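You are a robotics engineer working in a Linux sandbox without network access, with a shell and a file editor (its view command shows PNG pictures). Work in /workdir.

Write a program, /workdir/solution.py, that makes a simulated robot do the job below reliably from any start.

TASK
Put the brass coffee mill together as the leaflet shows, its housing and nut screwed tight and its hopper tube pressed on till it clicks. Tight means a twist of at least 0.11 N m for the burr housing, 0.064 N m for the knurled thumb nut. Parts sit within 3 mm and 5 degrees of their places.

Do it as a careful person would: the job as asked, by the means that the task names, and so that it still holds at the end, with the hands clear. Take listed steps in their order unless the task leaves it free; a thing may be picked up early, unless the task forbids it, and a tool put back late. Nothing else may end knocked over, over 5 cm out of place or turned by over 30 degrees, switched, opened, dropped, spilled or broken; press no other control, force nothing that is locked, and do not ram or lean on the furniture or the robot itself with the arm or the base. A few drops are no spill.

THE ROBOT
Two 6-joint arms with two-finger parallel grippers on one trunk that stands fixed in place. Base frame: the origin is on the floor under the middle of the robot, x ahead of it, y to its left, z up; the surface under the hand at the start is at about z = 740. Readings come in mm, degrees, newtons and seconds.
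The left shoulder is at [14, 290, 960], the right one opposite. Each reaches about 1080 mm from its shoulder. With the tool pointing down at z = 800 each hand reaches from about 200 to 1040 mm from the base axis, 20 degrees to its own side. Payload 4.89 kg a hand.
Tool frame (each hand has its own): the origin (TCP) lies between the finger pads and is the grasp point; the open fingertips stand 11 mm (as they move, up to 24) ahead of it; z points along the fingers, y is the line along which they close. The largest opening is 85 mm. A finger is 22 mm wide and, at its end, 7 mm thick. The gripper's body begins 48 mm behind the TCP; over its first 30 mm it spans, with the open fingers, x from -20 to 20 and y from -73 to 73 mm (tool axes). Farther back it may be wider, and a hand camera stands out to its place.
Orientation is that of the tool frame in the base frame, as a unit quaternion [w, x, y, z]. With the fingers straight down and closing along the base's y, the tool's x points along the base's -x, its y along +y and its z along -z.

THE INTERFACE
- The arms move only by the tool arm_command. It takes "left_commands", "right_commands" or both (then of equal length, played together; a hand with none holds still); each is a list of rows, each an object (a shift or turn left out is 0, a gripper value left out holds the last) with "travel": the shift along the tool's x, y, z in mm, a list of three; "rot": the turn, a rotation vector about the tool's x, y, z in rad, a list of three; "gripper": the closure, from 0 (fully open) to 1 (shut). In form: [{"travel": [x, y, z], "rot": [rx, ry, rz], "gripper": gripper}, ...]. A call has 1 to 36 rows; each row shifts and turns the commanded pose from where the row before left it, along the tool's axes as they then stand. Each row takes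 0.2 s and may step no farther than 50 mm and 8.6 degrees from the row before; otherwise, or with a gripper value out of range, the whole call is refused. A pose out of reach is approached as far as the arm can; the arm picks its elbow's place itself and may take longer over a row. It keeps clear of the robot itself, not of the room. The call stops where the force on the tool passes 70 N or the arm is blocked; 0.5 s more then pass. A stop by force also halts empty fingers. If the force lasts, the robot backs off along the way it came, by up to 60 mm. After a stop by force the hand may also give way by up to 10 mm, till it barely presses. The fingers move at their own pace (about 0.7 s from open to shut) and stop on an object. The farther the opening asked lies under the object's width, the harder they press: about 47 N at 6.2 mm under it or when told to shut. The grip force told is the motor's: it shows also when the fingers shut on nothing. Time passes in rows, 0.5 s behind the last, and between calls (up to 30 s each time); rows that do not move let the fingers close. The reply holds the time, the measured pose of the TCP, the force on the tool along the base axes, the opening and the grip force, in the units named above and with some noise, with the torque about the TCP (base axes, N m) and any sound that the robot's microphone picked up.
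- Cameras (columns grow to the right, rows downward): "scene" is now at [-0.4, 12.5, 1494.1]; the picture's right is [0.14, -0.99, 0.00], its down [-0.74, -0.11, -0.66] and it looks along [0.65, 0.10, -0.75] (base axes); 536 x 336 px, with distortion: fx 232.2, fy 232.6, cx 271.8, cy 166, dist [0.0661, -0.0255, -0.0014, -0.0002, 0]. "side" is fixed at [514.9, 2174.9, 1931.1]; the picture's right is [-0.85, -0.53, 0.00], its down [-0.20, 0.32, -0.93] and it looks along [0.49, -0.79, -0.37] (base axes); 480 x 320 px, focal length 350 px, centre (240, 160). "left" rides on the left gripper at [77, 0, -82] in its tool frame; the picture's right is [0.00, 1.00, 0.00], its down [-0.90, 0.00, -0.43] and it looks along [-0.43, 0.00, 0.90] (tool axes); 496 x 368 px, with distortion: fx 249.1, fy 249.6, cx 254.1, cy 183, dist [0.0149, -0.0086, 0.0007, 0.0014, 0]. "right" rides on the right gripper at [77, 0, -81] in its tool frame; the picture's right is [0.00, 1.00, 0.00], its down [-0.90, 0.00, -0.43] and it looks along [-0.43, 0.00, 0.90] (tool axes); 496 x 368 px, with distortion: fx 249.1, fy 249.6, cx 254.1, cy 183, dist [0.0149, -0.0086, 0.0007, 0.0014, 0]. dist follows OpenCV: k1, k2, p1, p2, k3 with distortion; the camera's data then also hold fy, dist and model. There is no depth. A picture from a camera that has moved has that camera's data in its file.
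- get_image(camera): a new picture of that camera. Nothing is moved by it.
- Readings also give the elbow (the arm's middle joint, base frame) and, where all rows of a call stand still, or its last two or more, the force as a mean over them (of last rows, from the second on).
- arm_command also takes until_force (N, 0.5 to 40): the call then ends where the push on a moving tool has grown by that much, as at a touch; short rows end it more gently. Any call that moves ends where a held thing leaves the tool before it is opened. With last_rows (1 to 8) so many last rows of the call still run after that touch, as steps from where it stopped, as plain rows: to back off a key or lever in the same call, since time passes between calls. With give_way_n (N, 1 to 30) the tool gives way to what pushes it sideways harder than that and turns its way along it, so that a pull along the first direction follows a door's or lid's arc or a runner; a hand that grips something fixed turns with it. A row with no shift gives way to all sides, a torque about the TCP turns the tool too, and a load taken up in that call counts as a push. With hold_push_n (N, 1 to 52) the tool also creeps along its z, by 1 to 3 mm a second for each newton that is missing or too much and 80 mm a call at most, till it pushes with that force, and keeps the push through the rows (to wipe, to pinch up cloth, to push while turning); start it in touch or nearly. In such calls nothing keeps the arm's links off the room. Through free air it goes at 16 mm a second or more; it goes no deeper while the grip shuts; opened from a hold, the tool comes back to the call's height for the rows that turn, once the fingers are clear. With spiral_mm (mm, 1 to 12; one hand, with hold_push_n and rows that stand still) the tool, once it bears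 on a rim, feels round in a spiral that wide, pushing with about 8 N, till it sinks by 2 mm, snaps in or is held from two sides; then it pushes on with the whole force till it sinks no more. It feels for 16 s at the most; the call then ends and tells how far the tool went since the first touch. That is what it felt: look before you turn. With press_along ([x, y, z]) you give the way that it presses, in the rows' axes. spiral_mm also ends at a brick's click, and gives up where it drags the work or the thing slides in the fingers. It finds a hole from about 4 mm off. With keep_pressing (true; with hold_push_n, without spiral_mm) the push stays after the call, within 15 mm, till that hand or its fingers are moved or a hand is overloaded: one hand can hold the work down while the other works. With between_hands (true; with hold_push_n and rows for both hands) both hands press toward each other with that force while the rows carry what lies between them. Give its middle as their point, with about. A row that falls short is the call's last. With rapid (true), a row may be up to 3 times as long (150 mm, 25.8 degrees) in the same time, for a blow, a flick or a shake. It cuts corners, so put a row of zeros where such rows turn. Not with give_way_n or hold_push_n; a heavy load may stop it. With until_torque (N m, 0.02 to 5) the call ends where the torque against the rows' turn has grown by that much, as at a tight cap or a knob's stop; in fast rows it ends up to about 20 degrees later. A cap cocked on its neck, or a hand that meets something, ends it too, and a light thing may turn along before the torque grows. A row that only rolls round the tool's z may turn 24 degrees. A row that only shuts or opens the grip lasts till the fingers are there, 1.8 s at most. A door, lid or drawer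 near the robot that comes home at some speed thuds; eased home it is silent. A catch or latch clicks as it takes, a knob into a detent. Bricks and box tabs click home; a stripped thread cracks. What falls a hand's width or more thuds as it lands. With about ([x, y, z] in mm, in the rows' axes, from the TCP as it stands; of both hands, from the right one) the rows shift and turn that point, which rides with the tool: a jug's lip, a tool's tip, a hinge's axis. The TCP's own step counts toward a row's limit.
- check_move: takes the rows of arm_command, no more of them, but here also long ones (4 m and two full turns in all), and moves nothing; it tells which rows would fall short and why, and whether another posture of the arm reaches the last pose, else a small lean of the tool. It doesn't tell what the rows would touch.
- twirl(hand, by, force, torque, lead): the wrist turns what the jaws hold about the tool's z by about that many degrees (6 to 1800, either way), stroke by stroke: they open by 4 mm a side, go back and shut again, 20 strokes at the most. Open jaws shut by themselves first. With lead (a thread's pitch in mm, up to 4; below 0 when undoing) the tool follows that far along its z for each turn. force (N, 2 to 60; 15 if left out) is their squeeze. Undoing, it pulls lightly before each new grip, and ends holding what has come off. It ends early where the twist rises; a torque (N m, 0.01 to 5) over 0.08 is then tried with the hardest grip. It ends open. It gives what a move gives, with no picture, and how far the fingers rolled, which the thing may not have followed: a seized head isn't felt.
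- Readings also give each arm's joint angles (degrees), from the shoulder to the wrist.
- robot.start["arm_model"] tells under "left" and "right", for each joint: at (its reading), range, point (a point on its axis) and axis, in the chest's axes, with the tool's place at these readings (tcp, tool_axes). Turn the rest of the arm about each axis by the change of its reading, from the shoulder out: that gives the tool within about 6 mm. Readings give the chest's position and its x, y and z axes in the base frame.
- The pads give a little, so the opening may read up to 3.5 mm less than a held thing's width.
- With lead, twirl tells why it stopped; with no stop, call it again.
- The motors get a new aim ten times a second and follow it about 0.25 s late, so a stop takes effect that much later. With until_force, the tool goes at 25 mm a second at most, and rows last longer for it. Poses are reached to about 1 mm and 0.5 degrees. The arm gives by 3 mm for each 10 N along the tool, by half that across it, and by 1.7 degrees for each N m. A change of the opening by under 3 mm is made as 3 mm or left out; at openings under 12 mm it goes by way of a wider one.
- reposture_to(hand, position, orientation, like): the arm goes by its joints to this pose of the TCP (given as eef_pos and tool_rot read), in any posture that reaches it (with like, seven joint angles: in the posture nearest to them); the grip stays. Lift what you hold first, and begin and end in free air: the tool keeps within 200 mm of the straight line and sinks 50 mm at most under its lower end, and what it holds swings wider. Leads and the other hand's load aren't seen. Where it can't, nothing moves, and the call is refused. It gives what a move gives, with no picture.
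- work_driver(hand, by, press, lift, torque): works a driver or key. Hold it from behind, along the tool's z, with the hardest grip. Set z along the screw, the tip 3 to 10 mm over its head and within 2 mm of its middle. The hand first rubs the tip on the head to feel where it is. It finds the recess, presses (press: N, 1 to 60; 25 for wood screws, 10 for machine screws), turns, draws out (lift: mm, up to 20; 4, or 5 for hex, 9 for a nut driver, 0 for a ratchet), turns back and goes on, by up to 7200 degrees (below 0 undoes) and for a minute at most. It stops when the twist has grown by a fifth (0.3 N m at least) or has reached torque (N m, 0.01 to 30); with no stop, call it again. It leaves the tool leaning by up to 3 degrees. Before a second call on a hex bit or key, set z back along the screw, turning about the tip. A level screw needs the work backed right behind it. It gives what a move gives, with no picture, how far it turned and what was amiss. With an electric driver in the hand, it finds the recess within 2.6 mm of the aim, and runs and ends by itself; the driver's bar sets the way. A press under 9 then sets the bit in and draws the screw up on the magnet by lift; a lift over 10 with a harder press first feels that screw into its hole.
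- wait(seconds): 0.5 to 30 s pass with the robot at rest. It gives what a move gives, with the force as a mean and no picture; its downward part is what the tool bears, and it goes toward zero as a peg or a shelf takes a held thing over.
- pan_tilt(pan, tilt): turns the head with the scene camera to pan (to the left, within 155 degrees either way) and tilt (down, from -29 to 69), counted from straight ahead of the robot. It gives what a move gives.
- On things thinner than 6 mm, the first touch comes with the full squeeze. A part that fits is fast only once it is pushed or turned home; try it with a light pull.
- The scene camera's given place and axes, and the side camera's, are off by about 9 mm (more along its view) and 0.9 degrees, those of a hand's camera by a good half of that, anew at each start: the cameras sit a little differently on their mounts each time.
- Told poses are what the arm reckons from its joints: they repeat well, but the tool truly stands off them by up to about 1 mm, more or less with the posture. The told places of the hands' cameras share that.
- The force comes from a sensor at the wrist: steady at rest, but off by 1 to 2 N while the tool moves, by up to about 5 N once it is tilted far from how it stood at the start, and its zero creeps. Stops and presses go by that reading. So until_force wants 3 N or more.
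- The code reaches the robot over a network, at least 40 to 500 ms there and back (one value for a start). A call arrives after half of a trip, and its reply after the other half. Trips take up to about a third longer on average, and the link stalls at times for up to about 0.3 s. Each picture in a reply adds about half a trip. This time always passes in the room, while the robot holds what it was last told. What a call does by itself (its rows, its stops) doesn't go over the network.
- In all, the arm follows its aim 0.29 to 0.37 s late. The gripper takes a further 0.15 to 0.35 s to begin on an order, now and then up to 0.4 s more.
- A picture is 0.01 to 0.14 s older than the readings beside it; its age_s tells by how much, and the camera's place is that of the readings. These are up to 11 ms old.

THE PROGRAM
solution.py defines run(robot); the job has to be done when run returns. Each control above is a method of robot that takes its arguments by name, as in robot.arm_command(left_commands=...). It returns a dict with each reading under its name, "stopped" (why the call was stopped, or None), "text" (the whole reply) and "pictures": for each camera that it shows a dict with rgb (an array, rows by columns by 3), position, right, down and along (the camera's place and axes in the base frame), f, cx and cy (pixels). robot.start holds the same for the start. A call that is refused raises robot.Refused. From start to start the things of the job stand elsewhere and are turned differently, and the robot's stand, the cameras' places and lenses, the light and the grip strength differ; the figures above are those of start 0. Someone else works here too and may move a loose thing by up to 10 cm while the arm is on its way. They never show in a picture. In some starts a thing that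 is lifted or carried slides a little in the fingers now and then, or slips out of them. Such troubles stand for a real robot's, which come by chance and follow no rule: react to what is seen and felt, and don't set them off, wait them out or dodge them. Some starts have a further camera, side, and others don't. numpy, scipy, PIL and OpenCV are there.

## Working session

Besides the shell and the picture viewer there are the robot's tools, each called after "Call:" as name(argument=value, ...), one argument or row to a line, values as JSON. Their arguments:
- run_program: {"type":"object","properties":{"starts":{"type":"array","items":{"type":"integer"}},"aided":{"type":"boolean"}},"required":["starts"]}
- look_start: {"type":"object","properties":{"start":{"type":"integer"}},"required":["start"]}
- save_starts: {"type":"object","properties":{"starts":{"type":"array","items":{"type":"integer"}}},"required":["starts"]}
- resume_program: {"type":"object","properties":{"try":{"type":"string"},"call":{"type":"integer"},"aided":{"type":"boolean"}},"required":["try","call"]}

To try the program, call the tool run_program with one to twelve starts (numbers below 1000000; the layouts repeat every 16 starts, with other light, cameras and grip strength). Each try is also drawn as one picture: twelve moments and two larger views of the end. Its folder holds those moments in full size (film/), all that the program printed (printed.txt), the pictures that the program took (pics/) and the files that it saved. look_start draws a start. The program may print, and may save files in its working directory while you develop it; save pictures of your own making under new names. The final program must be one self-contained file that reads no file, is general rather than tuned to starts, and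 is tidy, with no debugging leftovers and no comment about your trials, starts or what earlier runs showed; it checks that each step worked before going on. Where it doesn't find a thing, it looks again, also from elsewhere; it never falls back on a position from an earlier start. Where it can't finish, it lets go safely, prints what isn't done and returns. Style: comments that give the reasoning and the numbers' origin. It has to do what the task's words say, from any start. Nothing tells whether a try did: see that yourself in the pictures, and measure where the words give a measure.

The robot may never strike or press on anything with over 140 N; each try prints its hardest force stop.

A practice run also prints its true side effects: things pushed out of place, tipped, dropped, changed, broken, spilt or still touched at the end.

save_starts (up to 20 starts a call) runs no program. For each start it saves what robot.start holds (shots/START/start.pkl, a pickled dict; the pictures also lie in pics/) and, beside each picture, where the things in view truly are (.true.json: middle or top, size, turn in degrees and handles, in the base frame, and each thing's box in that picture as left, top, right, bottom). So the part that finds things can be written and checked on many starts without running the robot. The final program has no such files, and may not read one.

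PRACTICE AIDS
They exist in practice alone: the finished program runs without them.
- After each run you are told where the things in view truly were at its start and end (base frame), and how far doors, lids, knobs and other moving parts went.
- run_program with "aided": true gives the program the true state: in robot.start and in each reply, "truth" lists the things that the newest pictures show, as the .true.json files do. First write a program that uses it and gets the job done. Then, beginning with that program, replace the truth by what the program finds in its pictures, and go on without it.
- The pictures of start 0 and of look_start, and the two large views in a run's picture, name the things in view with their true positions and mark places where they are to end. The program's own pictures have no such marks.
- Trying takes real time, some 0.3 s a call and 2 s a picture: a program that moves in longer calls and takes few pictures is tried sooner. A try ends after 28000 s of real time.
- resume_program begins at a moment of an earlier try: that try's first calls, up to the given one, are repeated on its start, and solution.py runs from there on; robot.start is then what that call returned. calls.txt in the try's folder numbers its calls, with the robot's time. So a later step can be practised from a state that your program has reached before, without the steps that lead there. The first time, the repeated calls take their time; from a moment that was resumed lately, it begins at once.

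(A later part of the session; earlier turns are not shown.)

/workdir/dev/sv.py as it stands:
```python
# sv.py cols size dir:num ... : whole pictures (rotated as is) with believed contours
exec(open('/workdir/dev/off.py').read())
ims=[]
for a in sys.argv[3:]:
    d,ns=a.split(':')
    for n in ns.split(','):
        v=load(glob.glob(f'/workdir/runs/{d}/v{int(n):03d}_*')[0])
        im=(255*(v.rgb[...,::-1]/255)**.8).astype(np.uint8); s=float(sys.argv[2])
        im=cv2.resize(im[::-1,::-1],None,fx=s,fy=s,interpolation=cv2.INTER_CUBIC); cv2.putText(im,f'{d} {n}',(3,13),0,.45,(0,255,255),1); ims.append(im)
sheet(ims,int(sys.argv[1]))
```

View /tmp/m.png

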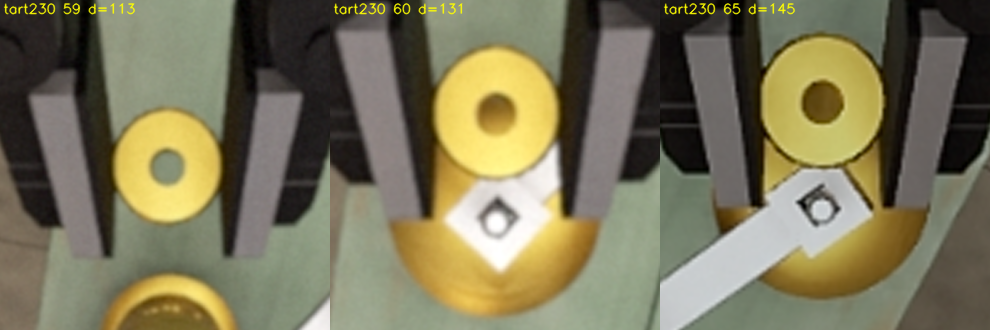

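Call:
run_program(
  starts=[236,237,238,239,240,241,242,243,244,245,246,247],
)

```text
start 236: the program ran to its end; ended at 882 s after 369 calls; force stops 0; side effects: none; picture: runs/043_start236/film.png
truly, at the start (base frame, mm): mill cup middle [674.0, 195.0, 762.0], turned -1.0 degrees; burr spindle middle [756.0, -65.0, 813.0], turned -123.0 degrees; ring burr middle [563.0, -187.0, 752.0], turned -134.0 degrees; domed lid middle [612.0, -43.0, 750.0], turned 53.0 degrees; mill crank middle [831.0, -204.0, 756.0], turned -165.0 degrees; burr housing middle [709.0, 296.0, 756.0], turned 62.0 degrees; hopper tube middle [783.0, 127.0, 765.0], turned 17.0 degrees; knurled thumb nut middle [737.0, -365.0, 746.0], turned 14.0 degrees; spindle block middle [756.0, -65.0, 749.0], turned -123.0 degrees
truly, at the end (base frame, mm): mill cup middle [659.0, 32.0, 762.0], turned -1.0 degrees; burr spindle middle [658.0, 31.0, 847.0], turned -78.0 degrees; ring burr middle [659.0, 31.0, 807.0], turned -179.0 degrees; domed lid middle [658.0, 31.0, 881.0], turned 53.0 degrees; mill crank middle [623.0, 23.0, 907.0], turned -168.0 degrees; burr housing middle [659.0, 32.0, 793.0], turned -147.0 degrees; hopper tube middle [659.0, 32.0, 839.0], turned 55.0 degrees; knurled thumb nut middle [658.0, 31.0, 912.0], turned 40.0 degrees
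t=881 end cpu 60 calls 365

start 237: the program ran to its end; ended at 768 s after 370 calls; force stops 0; side effects: none; picture: runs/043_start237/film.png
truly, at the start (base frame, mm): mill cup middle [797.0, 163.0, 762.0], turned 80.0 degrees; burr spindle middle [810.0, -191.0, 813.0], turned -73.0 degrees; ring burr middle [599.0, -56.0, 752.0], turned -105.0 degrees; domed lid middle [572.0, 148.0, 750.0], turned 108.0 degrees; mill crank middle [538.0, -406.0, 756.0], turned -103.0 degrees; burr housing middle [761.0, -34.0, 756.0], turned -42.0 degrees; hopper tube middle [611.0, 34.0, 765.0], turned -131.0 degrees; knurled thumb nut middle [838.0, -267.0, 746.0], turned 172.0 degrees; spindle block middle [810.0, -191.0, 749.0], turned -73.0 degrees
truly, at the end (base frame, mm): mill cup middle [688.0, -78.0, 762.0], turned 128.0 degrees; domed lid middle [687.0, -78.0, 881.0], turned -149.0 degrees; mill crank middle [651.0, -80.0, 907.0], turned -177.0 degrees; burr housing middle [688.0, -78.0, 793.0], turned -70.0 degrees; hopper tube middle [688.0, -78.0, 839.0], turned -91.0 degrees; knurled thumb nut middle [687.0, -78.0, 912.0], turned -3.0 degrees
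t=56 Trying again: the cup is not where it was.
t=767 end cpu 58 calls 366

start 238: the program ran to its end; ended at 1021 s after 492 calls; force stops 0; side effects: none; picture: runs/043_start238/film.png
truly, at the start (base frame, mm): mill cup middle [780.0, 32.0, 762.0], turned 124.0 degrees; burr spindle middle [925.0, 21.0, 813.0], turned -50.0 degrees; ring burr middle [693.0, -92.0, 752.0], turned -104.0 degrees; domed lid middle [872.0, 388.0, 750.0], turned 94.0 degrees; mill crank middle [921.0, -212.0, 756.0], turned 65.0 degrees; burr housing middle [705.0, 304.0, 756.0], turned -78.0 degrees; hopper tube middle [913.0, 185.0, 765.0], turned -66.0 degrees; knurled thumb nut middle [964.0, 113.0, 746.0], turned -166.0 degrees
truly, at the end (base frame, mm): mill cup middle [690.0, 2.0, 762.0], turned -152.0 degrees; domed lid middle [690.0, 1.0, 881.0], turned 63.0 degrees; mill crank middle [716.0, -25.0, 907.0], turned -47.0 degrees; burr housing middle [690.0, 2.0, 793.0], turned 136.0 degrees; hopper tube middle [690.0, 2.0, 839.0], turned 83.0 degrees; knurled thumb nut middle [691.0, 1.0, 912.0], turned 31.0 degrees
t=95 Trying again: the housing is not in the fingers.
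t=161 Trying again: the housing is not in the fingers.
t=286 Trying again: the housing is not down on its seat.
t=417 Trying again: the ring is not where it was.
t=745 Trying again: the nut is not in the fingers.
t=789 Trying again: the nut is not where it was.
t=1021 end cpu 84 calls 485

start 239: the program ran to its end; ended at 763 s after 367 calls; force stops 0; side effects: none; picture: runs/043_start239/film.png
truly, at the start (base frame, mm): mill cup middle [802.0, 173.0, 762.0], turned -159.0 degrees; burr spindle middle [830.0, 30.0, 813.0], turned -103.0 degrees; ring burr middle [650.0, 14.0, 752.0], turned -130.0 degrees; domed lid middle [774.0, 510.0, 750.0], turned 157.0 degrees; mill crank middle [600.0, 219.0, 756.0], turned 56.0 degrees; burr housing middle [848.0, 334.0, 756.0], turned -27.0 degrees; hopper tube middle [689.0, 371.0, 765.0], turned 23.0 degrees; knurled thumb nut middle [950.0, -168.0, 746.0], turned 40.0 degrees
truly, at the end (base frame, mm): mill cup middle [610.0, -59.0, 762.0], turned 162.0 degrees; ring burr middle [609.0, -59.0, 807.0], turned -122.0 degrees; domed lid middle [609.0, -59.0, 881.0], turned -115.0 degrees; mill crank middle [573.0, -66.0, 907.0], turned -170.0 degrees; burr housing middle [610.0, -59.0, 793.0], turned 129.0 degrees; hopper tube middle [610.0, -59.0, 839.0], turned -66.0 degrees; knurled thumb nut middle [609.0, -59.0, 912.0], turned -84.0 degrees
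t=418 Trying again: the lid is not where it was.
t=762 end cpu 60 calls 363

start 240: the program ran to its end; ended at 704 s after 353 calls; force stops 0; side effects: none; picture: runs/043_start240/film.png
truly, at the start (base frame, mm): mill cup middle [888.0, -241.0, 762.0], turned 6.0 degrees; burr spindle middle [818.0, -107.0, 813.0], turned -99.0 degrees; ring burr middle [609.0, 146.0, 752.0], turned -84.0 degrees; domed lid middle [659.0, 332.0, 750.0], turned 157.0 degrees; mill crank middle [688.0, -244.0, 756.0], turned -55.0 degrees; burr housing middle [836.0, 10.0, 756.0], turned -113.0 degrees; hopper tube middle [602.0, 74.0, 765.0], turned -7.0 degrees; knurled thumb nut middle [565.0, -159.0, 746.0], turned -163.0 degrees; spindle block middle [818.0, -107.0, 749.0], turned -99.0 degrees
truly, at the end (base frame, mm): mill cup middle [636.0, -23.0, 762.0], turned 9.0 degrees; burr spindle middle [636.0, -23.0, 847.0], turned -164.0 degrees; ring burr middle [637.0, -23.0, 807.0], turned -88.0 degrees; domed lid middle [636.0, -23.0, 881.0], turned -158.0 degrees; mill crank middle [601.0, -33.0, 907.0], turned -164.0 degrees; burr housing middle [636.0, -23.0, 793.0], turned -156.0 degrees; hopper tube middle [636.0, -23.0, 839.0], turned -127.0 degrees; knurled thumb nut middle [636.0, -23.0, 912.0], turned 24.0 degrees
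t=704 end cpu 55 calls 349

start 241: the program ran to its end; ended at 909 s after 394 calls; force stops 0; side effects: none; picture: runs/043_start241/film.png
truly, at the start (base frame, mm): mill cup middle [830.0, 261.0, 762.0], turned 178.0 degrees; burr spindle middle [807.0, -154.0, 813.0], turned -70.0 degrees; ring burr middle [672.0, -62.0, 752.0], turned 77.0 degrees; domed lid middle [762.0, 68.0, 750.0], turned 72.0 degrees; mill crank middle [789.0, -306.0, 756.0], turned -71.0 degrees; burr housing middle [843.0, -51.0, 756.0], turned -63.0 degrees; hopper tube middle [690.0, 222.0, 765.0], turned 138.0 degrees; knurled thumb nut middle [891.0, 104.0, 746.0], turned -115.0 degrees; spindle block middle [807.0, -154.0, 749.0], turned -70.0 degrees
truly, at the end (base frame, mm): mill cup middle [628.0, 11.0, 762.0], turned 115.0 degrees; domed lid middle [628.0, 10.0, 881.0], turned 55.0 degrees; mill crank middle [592.0, 3.0, 907.0], turned -169.0 degrees; burr housing middle [628.0, 11.0, 793.0], turned -151.0 degrees; hopper tube middle [628.0, 11.0, 839.0], turned 48.0 degrees; knurled thumb nut middle [627.0, 10.0, 912.0], turned 160.0 degrees
t=544 Trying again: the crank is not in the fingers.
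t=908 end cpu 60 calls 389

start 242: the program ran to its end; ended at 849 s after 418 calls; force stops 0; side effects: none; picture: runs/043_start242/film.png
truly, at the start (base frame, mm): mill cup middle [852.0, -196.0, 762.0], turned -36.0 degrees; burr spindle middle [684.0, -5.0, 813.0], turned -101.0 degrees; ring burr middle [588.0, 124.0, 752.0], turned 45.0 degrees; domed lid middle [613.0, 450.0, 750.0], turned -66.0 degrees; mill crank middle [810.0, -90.0, 756.0], turned -20.0 degrees; burr housing middle [715.0, 203.0, 756.0], turned 108.0 degrees; hopper tube middle [848.0, 181.0, 765.0], turned -15.0 degrees; knurled thumb nut middle [721.0, 66.0, 746.0], turned -47.0 degrees; spindle block middle [684.0, -5.0, 749.0], turned -101.0 degrees
truly, at the end (base frame, mm): mill cup middle [559.0, 32.0, 762.0], turned -26.0 degrees; ring burr middle [559.0, 32.0, 807.0], turned 60.0 degrees; domed lid middle [559.0, 32.0, 881.0], turned -36.0 degrees; mill crank middle [536.0, 60.0, 907.0], turned 130.0 degrees; burr housing middle [559.0, 32.0, 793.0], turned -152.0 degrees; hopper tube middle [559.0, 32.0, 839.0], turned 48.0 degrees; knurled thumb nut middle [558.0, 33.0, 912.0], turned 4.0 degrees
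t=420 Trying again: the lid is not in the fingers.
t=562 Trying again: the nut is not in the fingers.
t=849 end cpu 71 calls 412

start 243: the program ran to its end; ended at 720 s after 355 calls; force stops 0; side effects: none; picture: runs/043_start243/film.png
truly, at the start (base frame, mm): mill cup middle [815.0, -75.0, 762.0], turned 157.0 degrees; burr spindle middle [957.0, 9.0, 813.0], turned -69.0 degrees; ring burr middle [838.0, 46.0, 752.0], turned 167.0 degrees; domed lid middle [686.0, 90.0, 750.0], turned -143.0 degrees; mill crank middle [905.0, -259.0, 756.0], turned -167.0 degrees; burr housing middle [682.0, 1.0, 756.0], turned 145.0 degrees; hopper tube middle [903.0, 228.0, 765.0], turned 134.0 degrees; knurled thumb nut middle [924.0, 125.0, 746.0], turned 69.0 degrees
truly, at the end (base frame, mm): mill cup middle [676.0, -89.0, 762.0], turned 160.0 degrees; burr spindle middle [676.0, -89.0, 847.0], turned -77.0 degrees; ring burr middle [676.0, -89.0, 807.0], turned -151.0 degrees; domed lid middle [676.0, -90.0, 881.0], turned -131.0 degrees; mill crank middle [640.0, -98.0, 907.0], turned -167.0 degrees; burr housing middle [676.0, -89.0, 793.0], turned 133.0 degrees; hopper tube middle [676.0, -89.0, 839.0], turned 73.0 degrees; knurled thumb nut middle [675.0, -90.0, 912.0], turned -39.0 degrees
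t=720 end cpu 54 calls 351

start 244: the program ran to its end; ended at 905 s after 401 calls; force stops 0; side effects: none; picture: runs/043_start244/film.png
truly, at the start (base frame, mm): mill cup middle [816.0, 189.0, 762.0], turned -2.0 degrees; burr spindle middle [817.0, -201.0, 813.0], turned -126.0 degrees; ring burr middle [610.0, -179.0, 752.0], turned 165.0 degrees; domed lid middle [631.0, -68.0, 750.0], turned -17.0 degrees; mill crank middle [565.0, -391.0, 756.0], turned -112.0 degrees; burr housing middle [710.0, 23.0, 756.0], turned -76.0 degrees; hopper tube middle [512.0, -10.0, 765.0], turned 88.0 degrees; knurled thumb nut middle [707.0, -238.0, 746.0], turned -138.0 degrees; spindle block middle [817.0, -200.0, 749.0], turned -126.0 degrees
truly, at the end (base frame, mm): mill cup middle [619.0, 20.0, 762.0], turned -31.0 degrees; ring burr middle [619.0, 20.0, 807.0], turned 116.0 degrees; domed lid middle [619.0, 19.0, 881.0], turned -20.0 degrees; mill crank middle [583.0, 10.0, 907.0], turned -165.0 degrees; burr housing middle [619.0, 20.0, 793.0], turned -146.0 degrees; hopper tube middle [619.0, 20.0, 839.0], turned -123.0 degrees; knurled thumb nut middle [618.0, 19.0, 912.0], turned -66.0 degrees
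t=85 Trying again: the housing is not where it was.
t=133 Trying again: the housing is not in the fingers.
t=377 Trying again: the ring is not in the fingers.
t=904 end cpu 70 calls 396

start 245: the program ran to its end; ended at 894 s after 409 calls; force stops 0; side effects: none; picture: runs/043_start245/film.png
truly, at the start (base frame, mm): mill cup middle [625.0, -144.0, 762.0], turned -110.0 degrees; burr spindle middle [669.0, 46.0, 813.0], turned -59.0 degrees; ring burr middle [816.0, 194.0, 752.0], turned -101.0 degrees; domed lid middle [589.0, 231.0, 750.0], turned -165.0 degrees; mill crank middle [800.0, 261.0, 756.0], turned -23.0 degrees; burr housing middle [727.0, 165.0, 756.0], turned 114.0 degrees; hopper tube middle [764.0, 345.0, 765.0], turned -15.0 degrees; knurled thumb nut middle [533.0, 43.0, 746.0], turned 12.0 degrees; spindle block middle [668.0, 46.0, 749.0], turned -59.0 degrees; leaflet middle [1003.0, 160.0, 873.0], turned -87.0 degrees
truly, at the end (base frame, mm): mill cup middle [625.0, -147.0, 762.0], turned -108.0 degrees; burr spindle middle [624.0, -147.0, 847.0], turned -97.0 degrees; ring burr middle [625.0, -146.0, 807.0], turned -129.0 degrees; domed lid middle [624.0, -147.0, 881.0], turned 28.0 degrees; mill crank middle [588.0, -143.0, 907.0], turned 173.0 degrees; burr housing middle [625.0, -147.0, 793.0], turned 162.0 degrees; hopper tube middle [625.0, -147.0, 839.0], turned -128.0 degrees; knurled thumb nut middle [623.0, -147.0, 912.0], turned -12.0 degrees
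t=78 Trying again: the housing is not in the fingers.
t=123 Trying again: the housing is not in the fingers.
t=894 end cpu 74 calls 403

start 246: the program ran to its end; ended at 780 s after 453 calls; force stops 0; side effects: gmill hopper on the floor; picture: runs/043_start246/film.png
truly, at the start (base frame, mm): mill cup middle [779.0, 4.0, 762.0], turned 1.0 degrees; burr spindle middle [918.0, -119.0, 813.0], turned -96.0 degrees; ring burr middle [817.0, -100.0, 752.0], turned 25.0 degrees; domed lid middle [756.0, 215.0, 750.0], turned 135.0 degrees; mill crank middle [804.0, -228.0, 756.0], turned 19.0 degrees; burr housing middle [853.0, 143.0, 756.0], turned -44.0 degrees; hopper tube middle [653.0, 32.0, 765.0], turned 80.0 degrees; knurled thumb nut middle [948.0, 56.0, 746.0], turned 142.0 degrees; spindle block middle [918.0, -119.0, 749.0], turned -96.0 degrees
truly, at the end (base frame, mm): mill cup middle [668.0, -79.0, 762.0], turned -1.0 degrees; burr spindle middle [668.0, -78.0, 847.0], turned -39.0 degrees; ring burr middle [668.0, -79.0, 807.0], turned 93.0 degrees; domed lid middle [756.0, 215.0, 750.0], turned 135.0 degrees; mill crank middle [804.0, -228.0, 756.0], turned 19.0 degrees; burr housing middle [668.0, -79.0, 793.0], turned -105.0 degrees; hopper tube middle [545.0, -42.0, 26.0], turned -60.0 degrees; knurled thumb nut middle [948.0, 56.0, 746.0], turned 142.0 degrees
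t=80 Trying again: the housing is not where it was.
t=341 Trying again: the spindle does not go in.
t=457 Trying again: the tube is not in the fingers.
t=503 Trying again: the tube is nowhere to be seen.
t=505 Trying again: the tube has not been found yet.
t=550 Trying again: the tube is nowhere to be seen.
t=553 Trying again: the tube has not been found yet.
t=596 Trying again: the tube is nowhere to be seen.
t=599 Trying again: the tube has not been found yet.
t=639 Trying again: the tube is nowhere to be seen.
t=642 Trying again: the tube has not been found yet.
t=685 Trying again: the tube is nowhere to be seen.
t=687 Trying again: the tube has not been found yet.
t=728 Trying again: the tube is nowhere to be seen.
t=730 Trying again: the tube has not been found yet.
t=772 Stopped: the tube is nowhere to be seen. Not done: press the hopper tube on, put the lid on, put the crank on, screw the thumb nut on.
t=780 end cpu 60 calls 450

start 247: the program ran to its end; ended at 759 s after 381 calls; force stops 0; side effects: none; picture: runs/043_start247/film.png
truly, at the start (base frame, mm): mill cup middle [810.0, 150.0, 762.0], turned -42.0 degrees; burr spindle middle [664.0, -55.0, 813.0], turned -80.0 degrees; ring burr middle [707.0, -240.0, 752.0], turned -149.0 degrees; domed lid middle [582.0, 126.0, 750.0], turned 85.0 degrees; mill crank middle [507.0, -76.0, 756.0], turned 161.0 degrees; burr housing middle [586.0, 277.0, 756.0], turned 80.0 degrees; hopper tube middle [682.0, 130.0, 765.0], turned 50.0 degrees; knurled thumb nut middle [743.0, -33.0, 746.0], turned 19.0 degrees; spindle block middle [664.0, -55.0, 749.0], turned -80.0 degrees; leaflet middle [1026.0, 58.0, 873.0], turned -88.0 degrees
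truly, at the end (base frame, mm): mill cup middle [557.0, 20.0, 762.0], turned 26.0 degrees; burr spindle middle [557.0, 21.0, 847.0], turned -150.0 degrees; ring burr middle [557.0, 21.0, 807.0], turned -120.0 degrees; domed lid middle [557.0, 21.0, 881.0], turned 113.0 degrees; mill crank middle [538.0, 52.0, 907.0], turned 120.0 degrees; burr housing middle [557.0, 20.0, 793.0], turned 117.0 degrees; hopper tube middle [557.0, 20.0, 839.0], turned -167.0 degrees; knurled thumb nut middle [556.0, 21.0, 912.0], turned 8.0 degrees
t=58 Trying again: the cup is not where it was.
t=293 Trying again: the ring is not in the fingers.
t=759 end cpu 66 calls 376
```

```bash
cd /workdir; F='s/daim=\[[^]]*\] da=[^ ]* //; s/ q7=[^ ]*//; s/ g=[^ ]*//; s/Tz=[^ ]*//; s/STOP stopped in row ([0-9]+).{0,90}/STOP\1/; s/ sq=.*//'; sed -n '/Done: put the ring/,/tube is not in the f/p' runs/043_start246/log.txt | sed -E "$F" | cut -c1-150; echo; sed -n '/Done: screw the burr/,/spindle does not go/p' runs/043_start246/log.txt | grep -E "fit spot_load|STOP|spot_mill" | sed -E "$F" | cut -c1-135 | head -9;  sed -n '/spindle does not go/,/Done: put the spindle/p' runs/043_start246/log.txt | grep -E "fit spot_load|STOP|spot_mill" | sed -E "$F" | cut -c1-135 | head -6; echo; grep -E "sits housing|spin<wind|spin<screw.*STOP" runs/043_start238/log.txt | head -8 | cut -c1-150;  python3 dev/sv.py 2 0.9 043_start246:$(grep -B12 "tube is not in the f" runs/043_start246/log.txt | grep -oE "^v[0-9]+" | tail -1 | awk '{n=substr($0,2)+0; print n-1","n+1}')
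```

```text
## t=431 Done: put the ring burr in
c231 t=437.1 r travel<travel n=23 p=[ 428.4 -560.8 1059. ] yaw=0.0 w=85.3 F=[-0.12 -0.42  0.5 ]   
c232 t=438.2 r trim<travel n=2 p=[ 430.8 -559.8 1060.2] yaw=0.0 w=85.3 F=[0.4 0.6 0.6]   
c233 t=443.6 l travel<reach_for n=23 p=[651.4  33.4 840.9] yaw=-99.3 w=79.2 F=[-1.   0.8 -0.2]   
c234 t=444.7 l trim<travel n=2 p=[652.4  34.8 837.9] yaw=-99.3 w=79.2 F=[-0.7  0.7  0.1]   
v043 reach_for<take 
   fit spot<reach_for tube s=0.51 [646.23  -5.42 765.78] tilt [-88.58  15.92] hd 79.8 moved [ 3.77 -0.98  0.33]
c236 t=446.2 l reach_for<take n=1 p=[653.3  34.7 837.7] yaw=-100.4 w=79.2 F=[-0.3  1.  -0.1]   
c237 t=449.5 l reach_for<take n=13 p=[653.8  33.9 774.9] yaw=-100.4 w=79.2 F=[-1.1  0.8  0.4]   
v044 reach_for<take 
   fit spot<reach_for tube s=0.56 [646.18  -4.79 765.97] tilt [-88.52  16.24] hd 79.6 moved [ 3.77 -0.27  0.18]
c239 t=450.9 l reach_for<take n=1 p=[653.9  34.  774.8] yaw=-100.4 w=79.2 F=[-1.1  0.9  0.3]   
c240 t=453.0 l jaws<take n=1 p=[653.9  34.9 775.3] yaw=-100.4 w=50.8 F=[-0.77  0.9   0.29]   
c241 t=454.2 l take<shift n=3 p=[653.5  34.7 800.1] yaw=-100.4 w=50.8 F=[-0.9  0.7 -2.2]   
c242 t=457.4 l travel<put_down n=28 p=[654.3  36.4 820.8] yaw=-92.0 w=0.0 F=[-0.84  0.28  0.11]  STOP5
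## t=457 Trying again: the tube is not in the fingers.

   fit spot<spot_mill mill up to the housing s=0.52 [669.38 -78.45 740.01] tilt [0. 0.] hd 0.0 moved [-0.22 -0.13  0.01]
   fit spot<spot_mill mill up to the housing s=0.57 [667.81 -79.14 739.95] tilt [0. 0.] hd 0.0 moved [-1.57 -0.69 -0.05]
   fit spot<spot_mill mill up to the housing s=0.56 [668.89 -78.56 740.03] tilt [0. 0.] hd -0.0 moved [1.08 0.58 0.03]
   fit spot<spot_mill mill up to the housing s=0.71 [668.36 -77.61 739.95] tilt [0. 0.] hd 0.0 moved [-0.53  0.95 -0.05]
   fit spot_load<bring spindle s=0.45 [ 677.97 -152.57  795.96] tilt [-0.07  0.18] hd 30.2 moved [ -4.55  41.   -28.84]
c131 t=267.6 r feed<bring n=11 p=[670.3 -86.4 906. ] yaw=-83.8 w=8.8 F=[-0.5  1.1 -0.1]  STOP11
c137 t=275.2 r feed<bring n=11 p=[670.  -86.2 905.9] yaw=-83.4 w=8.8 F=[-0.8  0.7 -0.8]  STOP11
c143 t=282.7 r feed<bring n=11 p=[670.4 -86.6 905.9] yaw=-83.9 w=8.8 F=[0.7 0.5 0.2]  STOP11
c149 t=290.2 r feed<bring n=11 p=[669.7 -86.2 905.9] yaw=-83.4 w=8.8 F=[-0.2  0.9  0.4]  STOP11
   fit spot<spot_mill mill up to the housing s=0.59 [666.65 -79.68 740.  ] tilt [0. 0.] hd 0.0 moved [-1.71 -2.07 -0.  ]
   fit spot<spot_mill mill up to the housing s=0.53 [668.1  -78.77 739.98] tilt [0. 0.] hd 0.0 moved [ 1.46  0.91 -0.02]
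   fit spot<spot_mill mill up to the housing s=0.58 [668.04 -79.31 740.04] tilt [0. 0.] hd -0.0 moved [-0.07 -0.54  0.04]
   fit spot<spot_mill mill up to the housing s=0.71 [666.6  -78.25 740.13] tilt [0. 0.] hd 0.0 moved [-1.44  1.06  0.13]
   fit spot_load<bring spindle s=0.60 [ 714.04 -140.44  817.06] tilt [-0.95 -0.67] hd 59.9 moved [-27.92  38.38  -9.97]
c204 t=381.5 r feed<bring n=11 p=[672.1 -84.8 905.4] yaw=-53.9 w=8.8 F=[-0.8  0.2 -0.2]  STOP11

   sits housing True lift 0.5 s=0.41 min 0.12
c125 t=275.1 l spin<screw n=16 p=[690.6   1.4 822.9] daim=[0. 0. 0.] da=0.0 yaw=-20.3 q7=-3 w=44.5 g=40.5 F=[ 0.13 -0.23 -0.08] Tz=-0.03 STOP stopped 
c129 t=280.0 l spin<wind n=1 p=[690.8   1.4 822.8] daim=[ -0.9   0.4 -11.2] da=0.7 yaw=-22.6 q7=-1 w=44.5 g=40.5 F=[-1.1  0.3 22.6] Tz=0.3  
   sits housing False lift 1.0 s=0.36 min 0.13
   sits housing True lift -3.5 s=0.40 min 0.18
c148 t=314.1 l spin<screw n=16 p=[690.8   1.6 823. ] daim=[0. 0. 0.] da=0.0 yaw=-143.0 q7=120 w=44.5 g=39.9 F=[ 0.5  -0.44  0.06] Tz=-0.01 STOP stoppe
c153 t=320.4 l spin<wind n=1 p=[690.3   1.6 822.9] daim=[-0.3  0.4 -6.2] da=0.8 yaw=-145.2 q7=122 w=44.5 g=40.3 F=[-0.1 -1.2 11.2] Tz=0.17  
   sits housing True lift 1.0 s=0.50 min 0.13
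```

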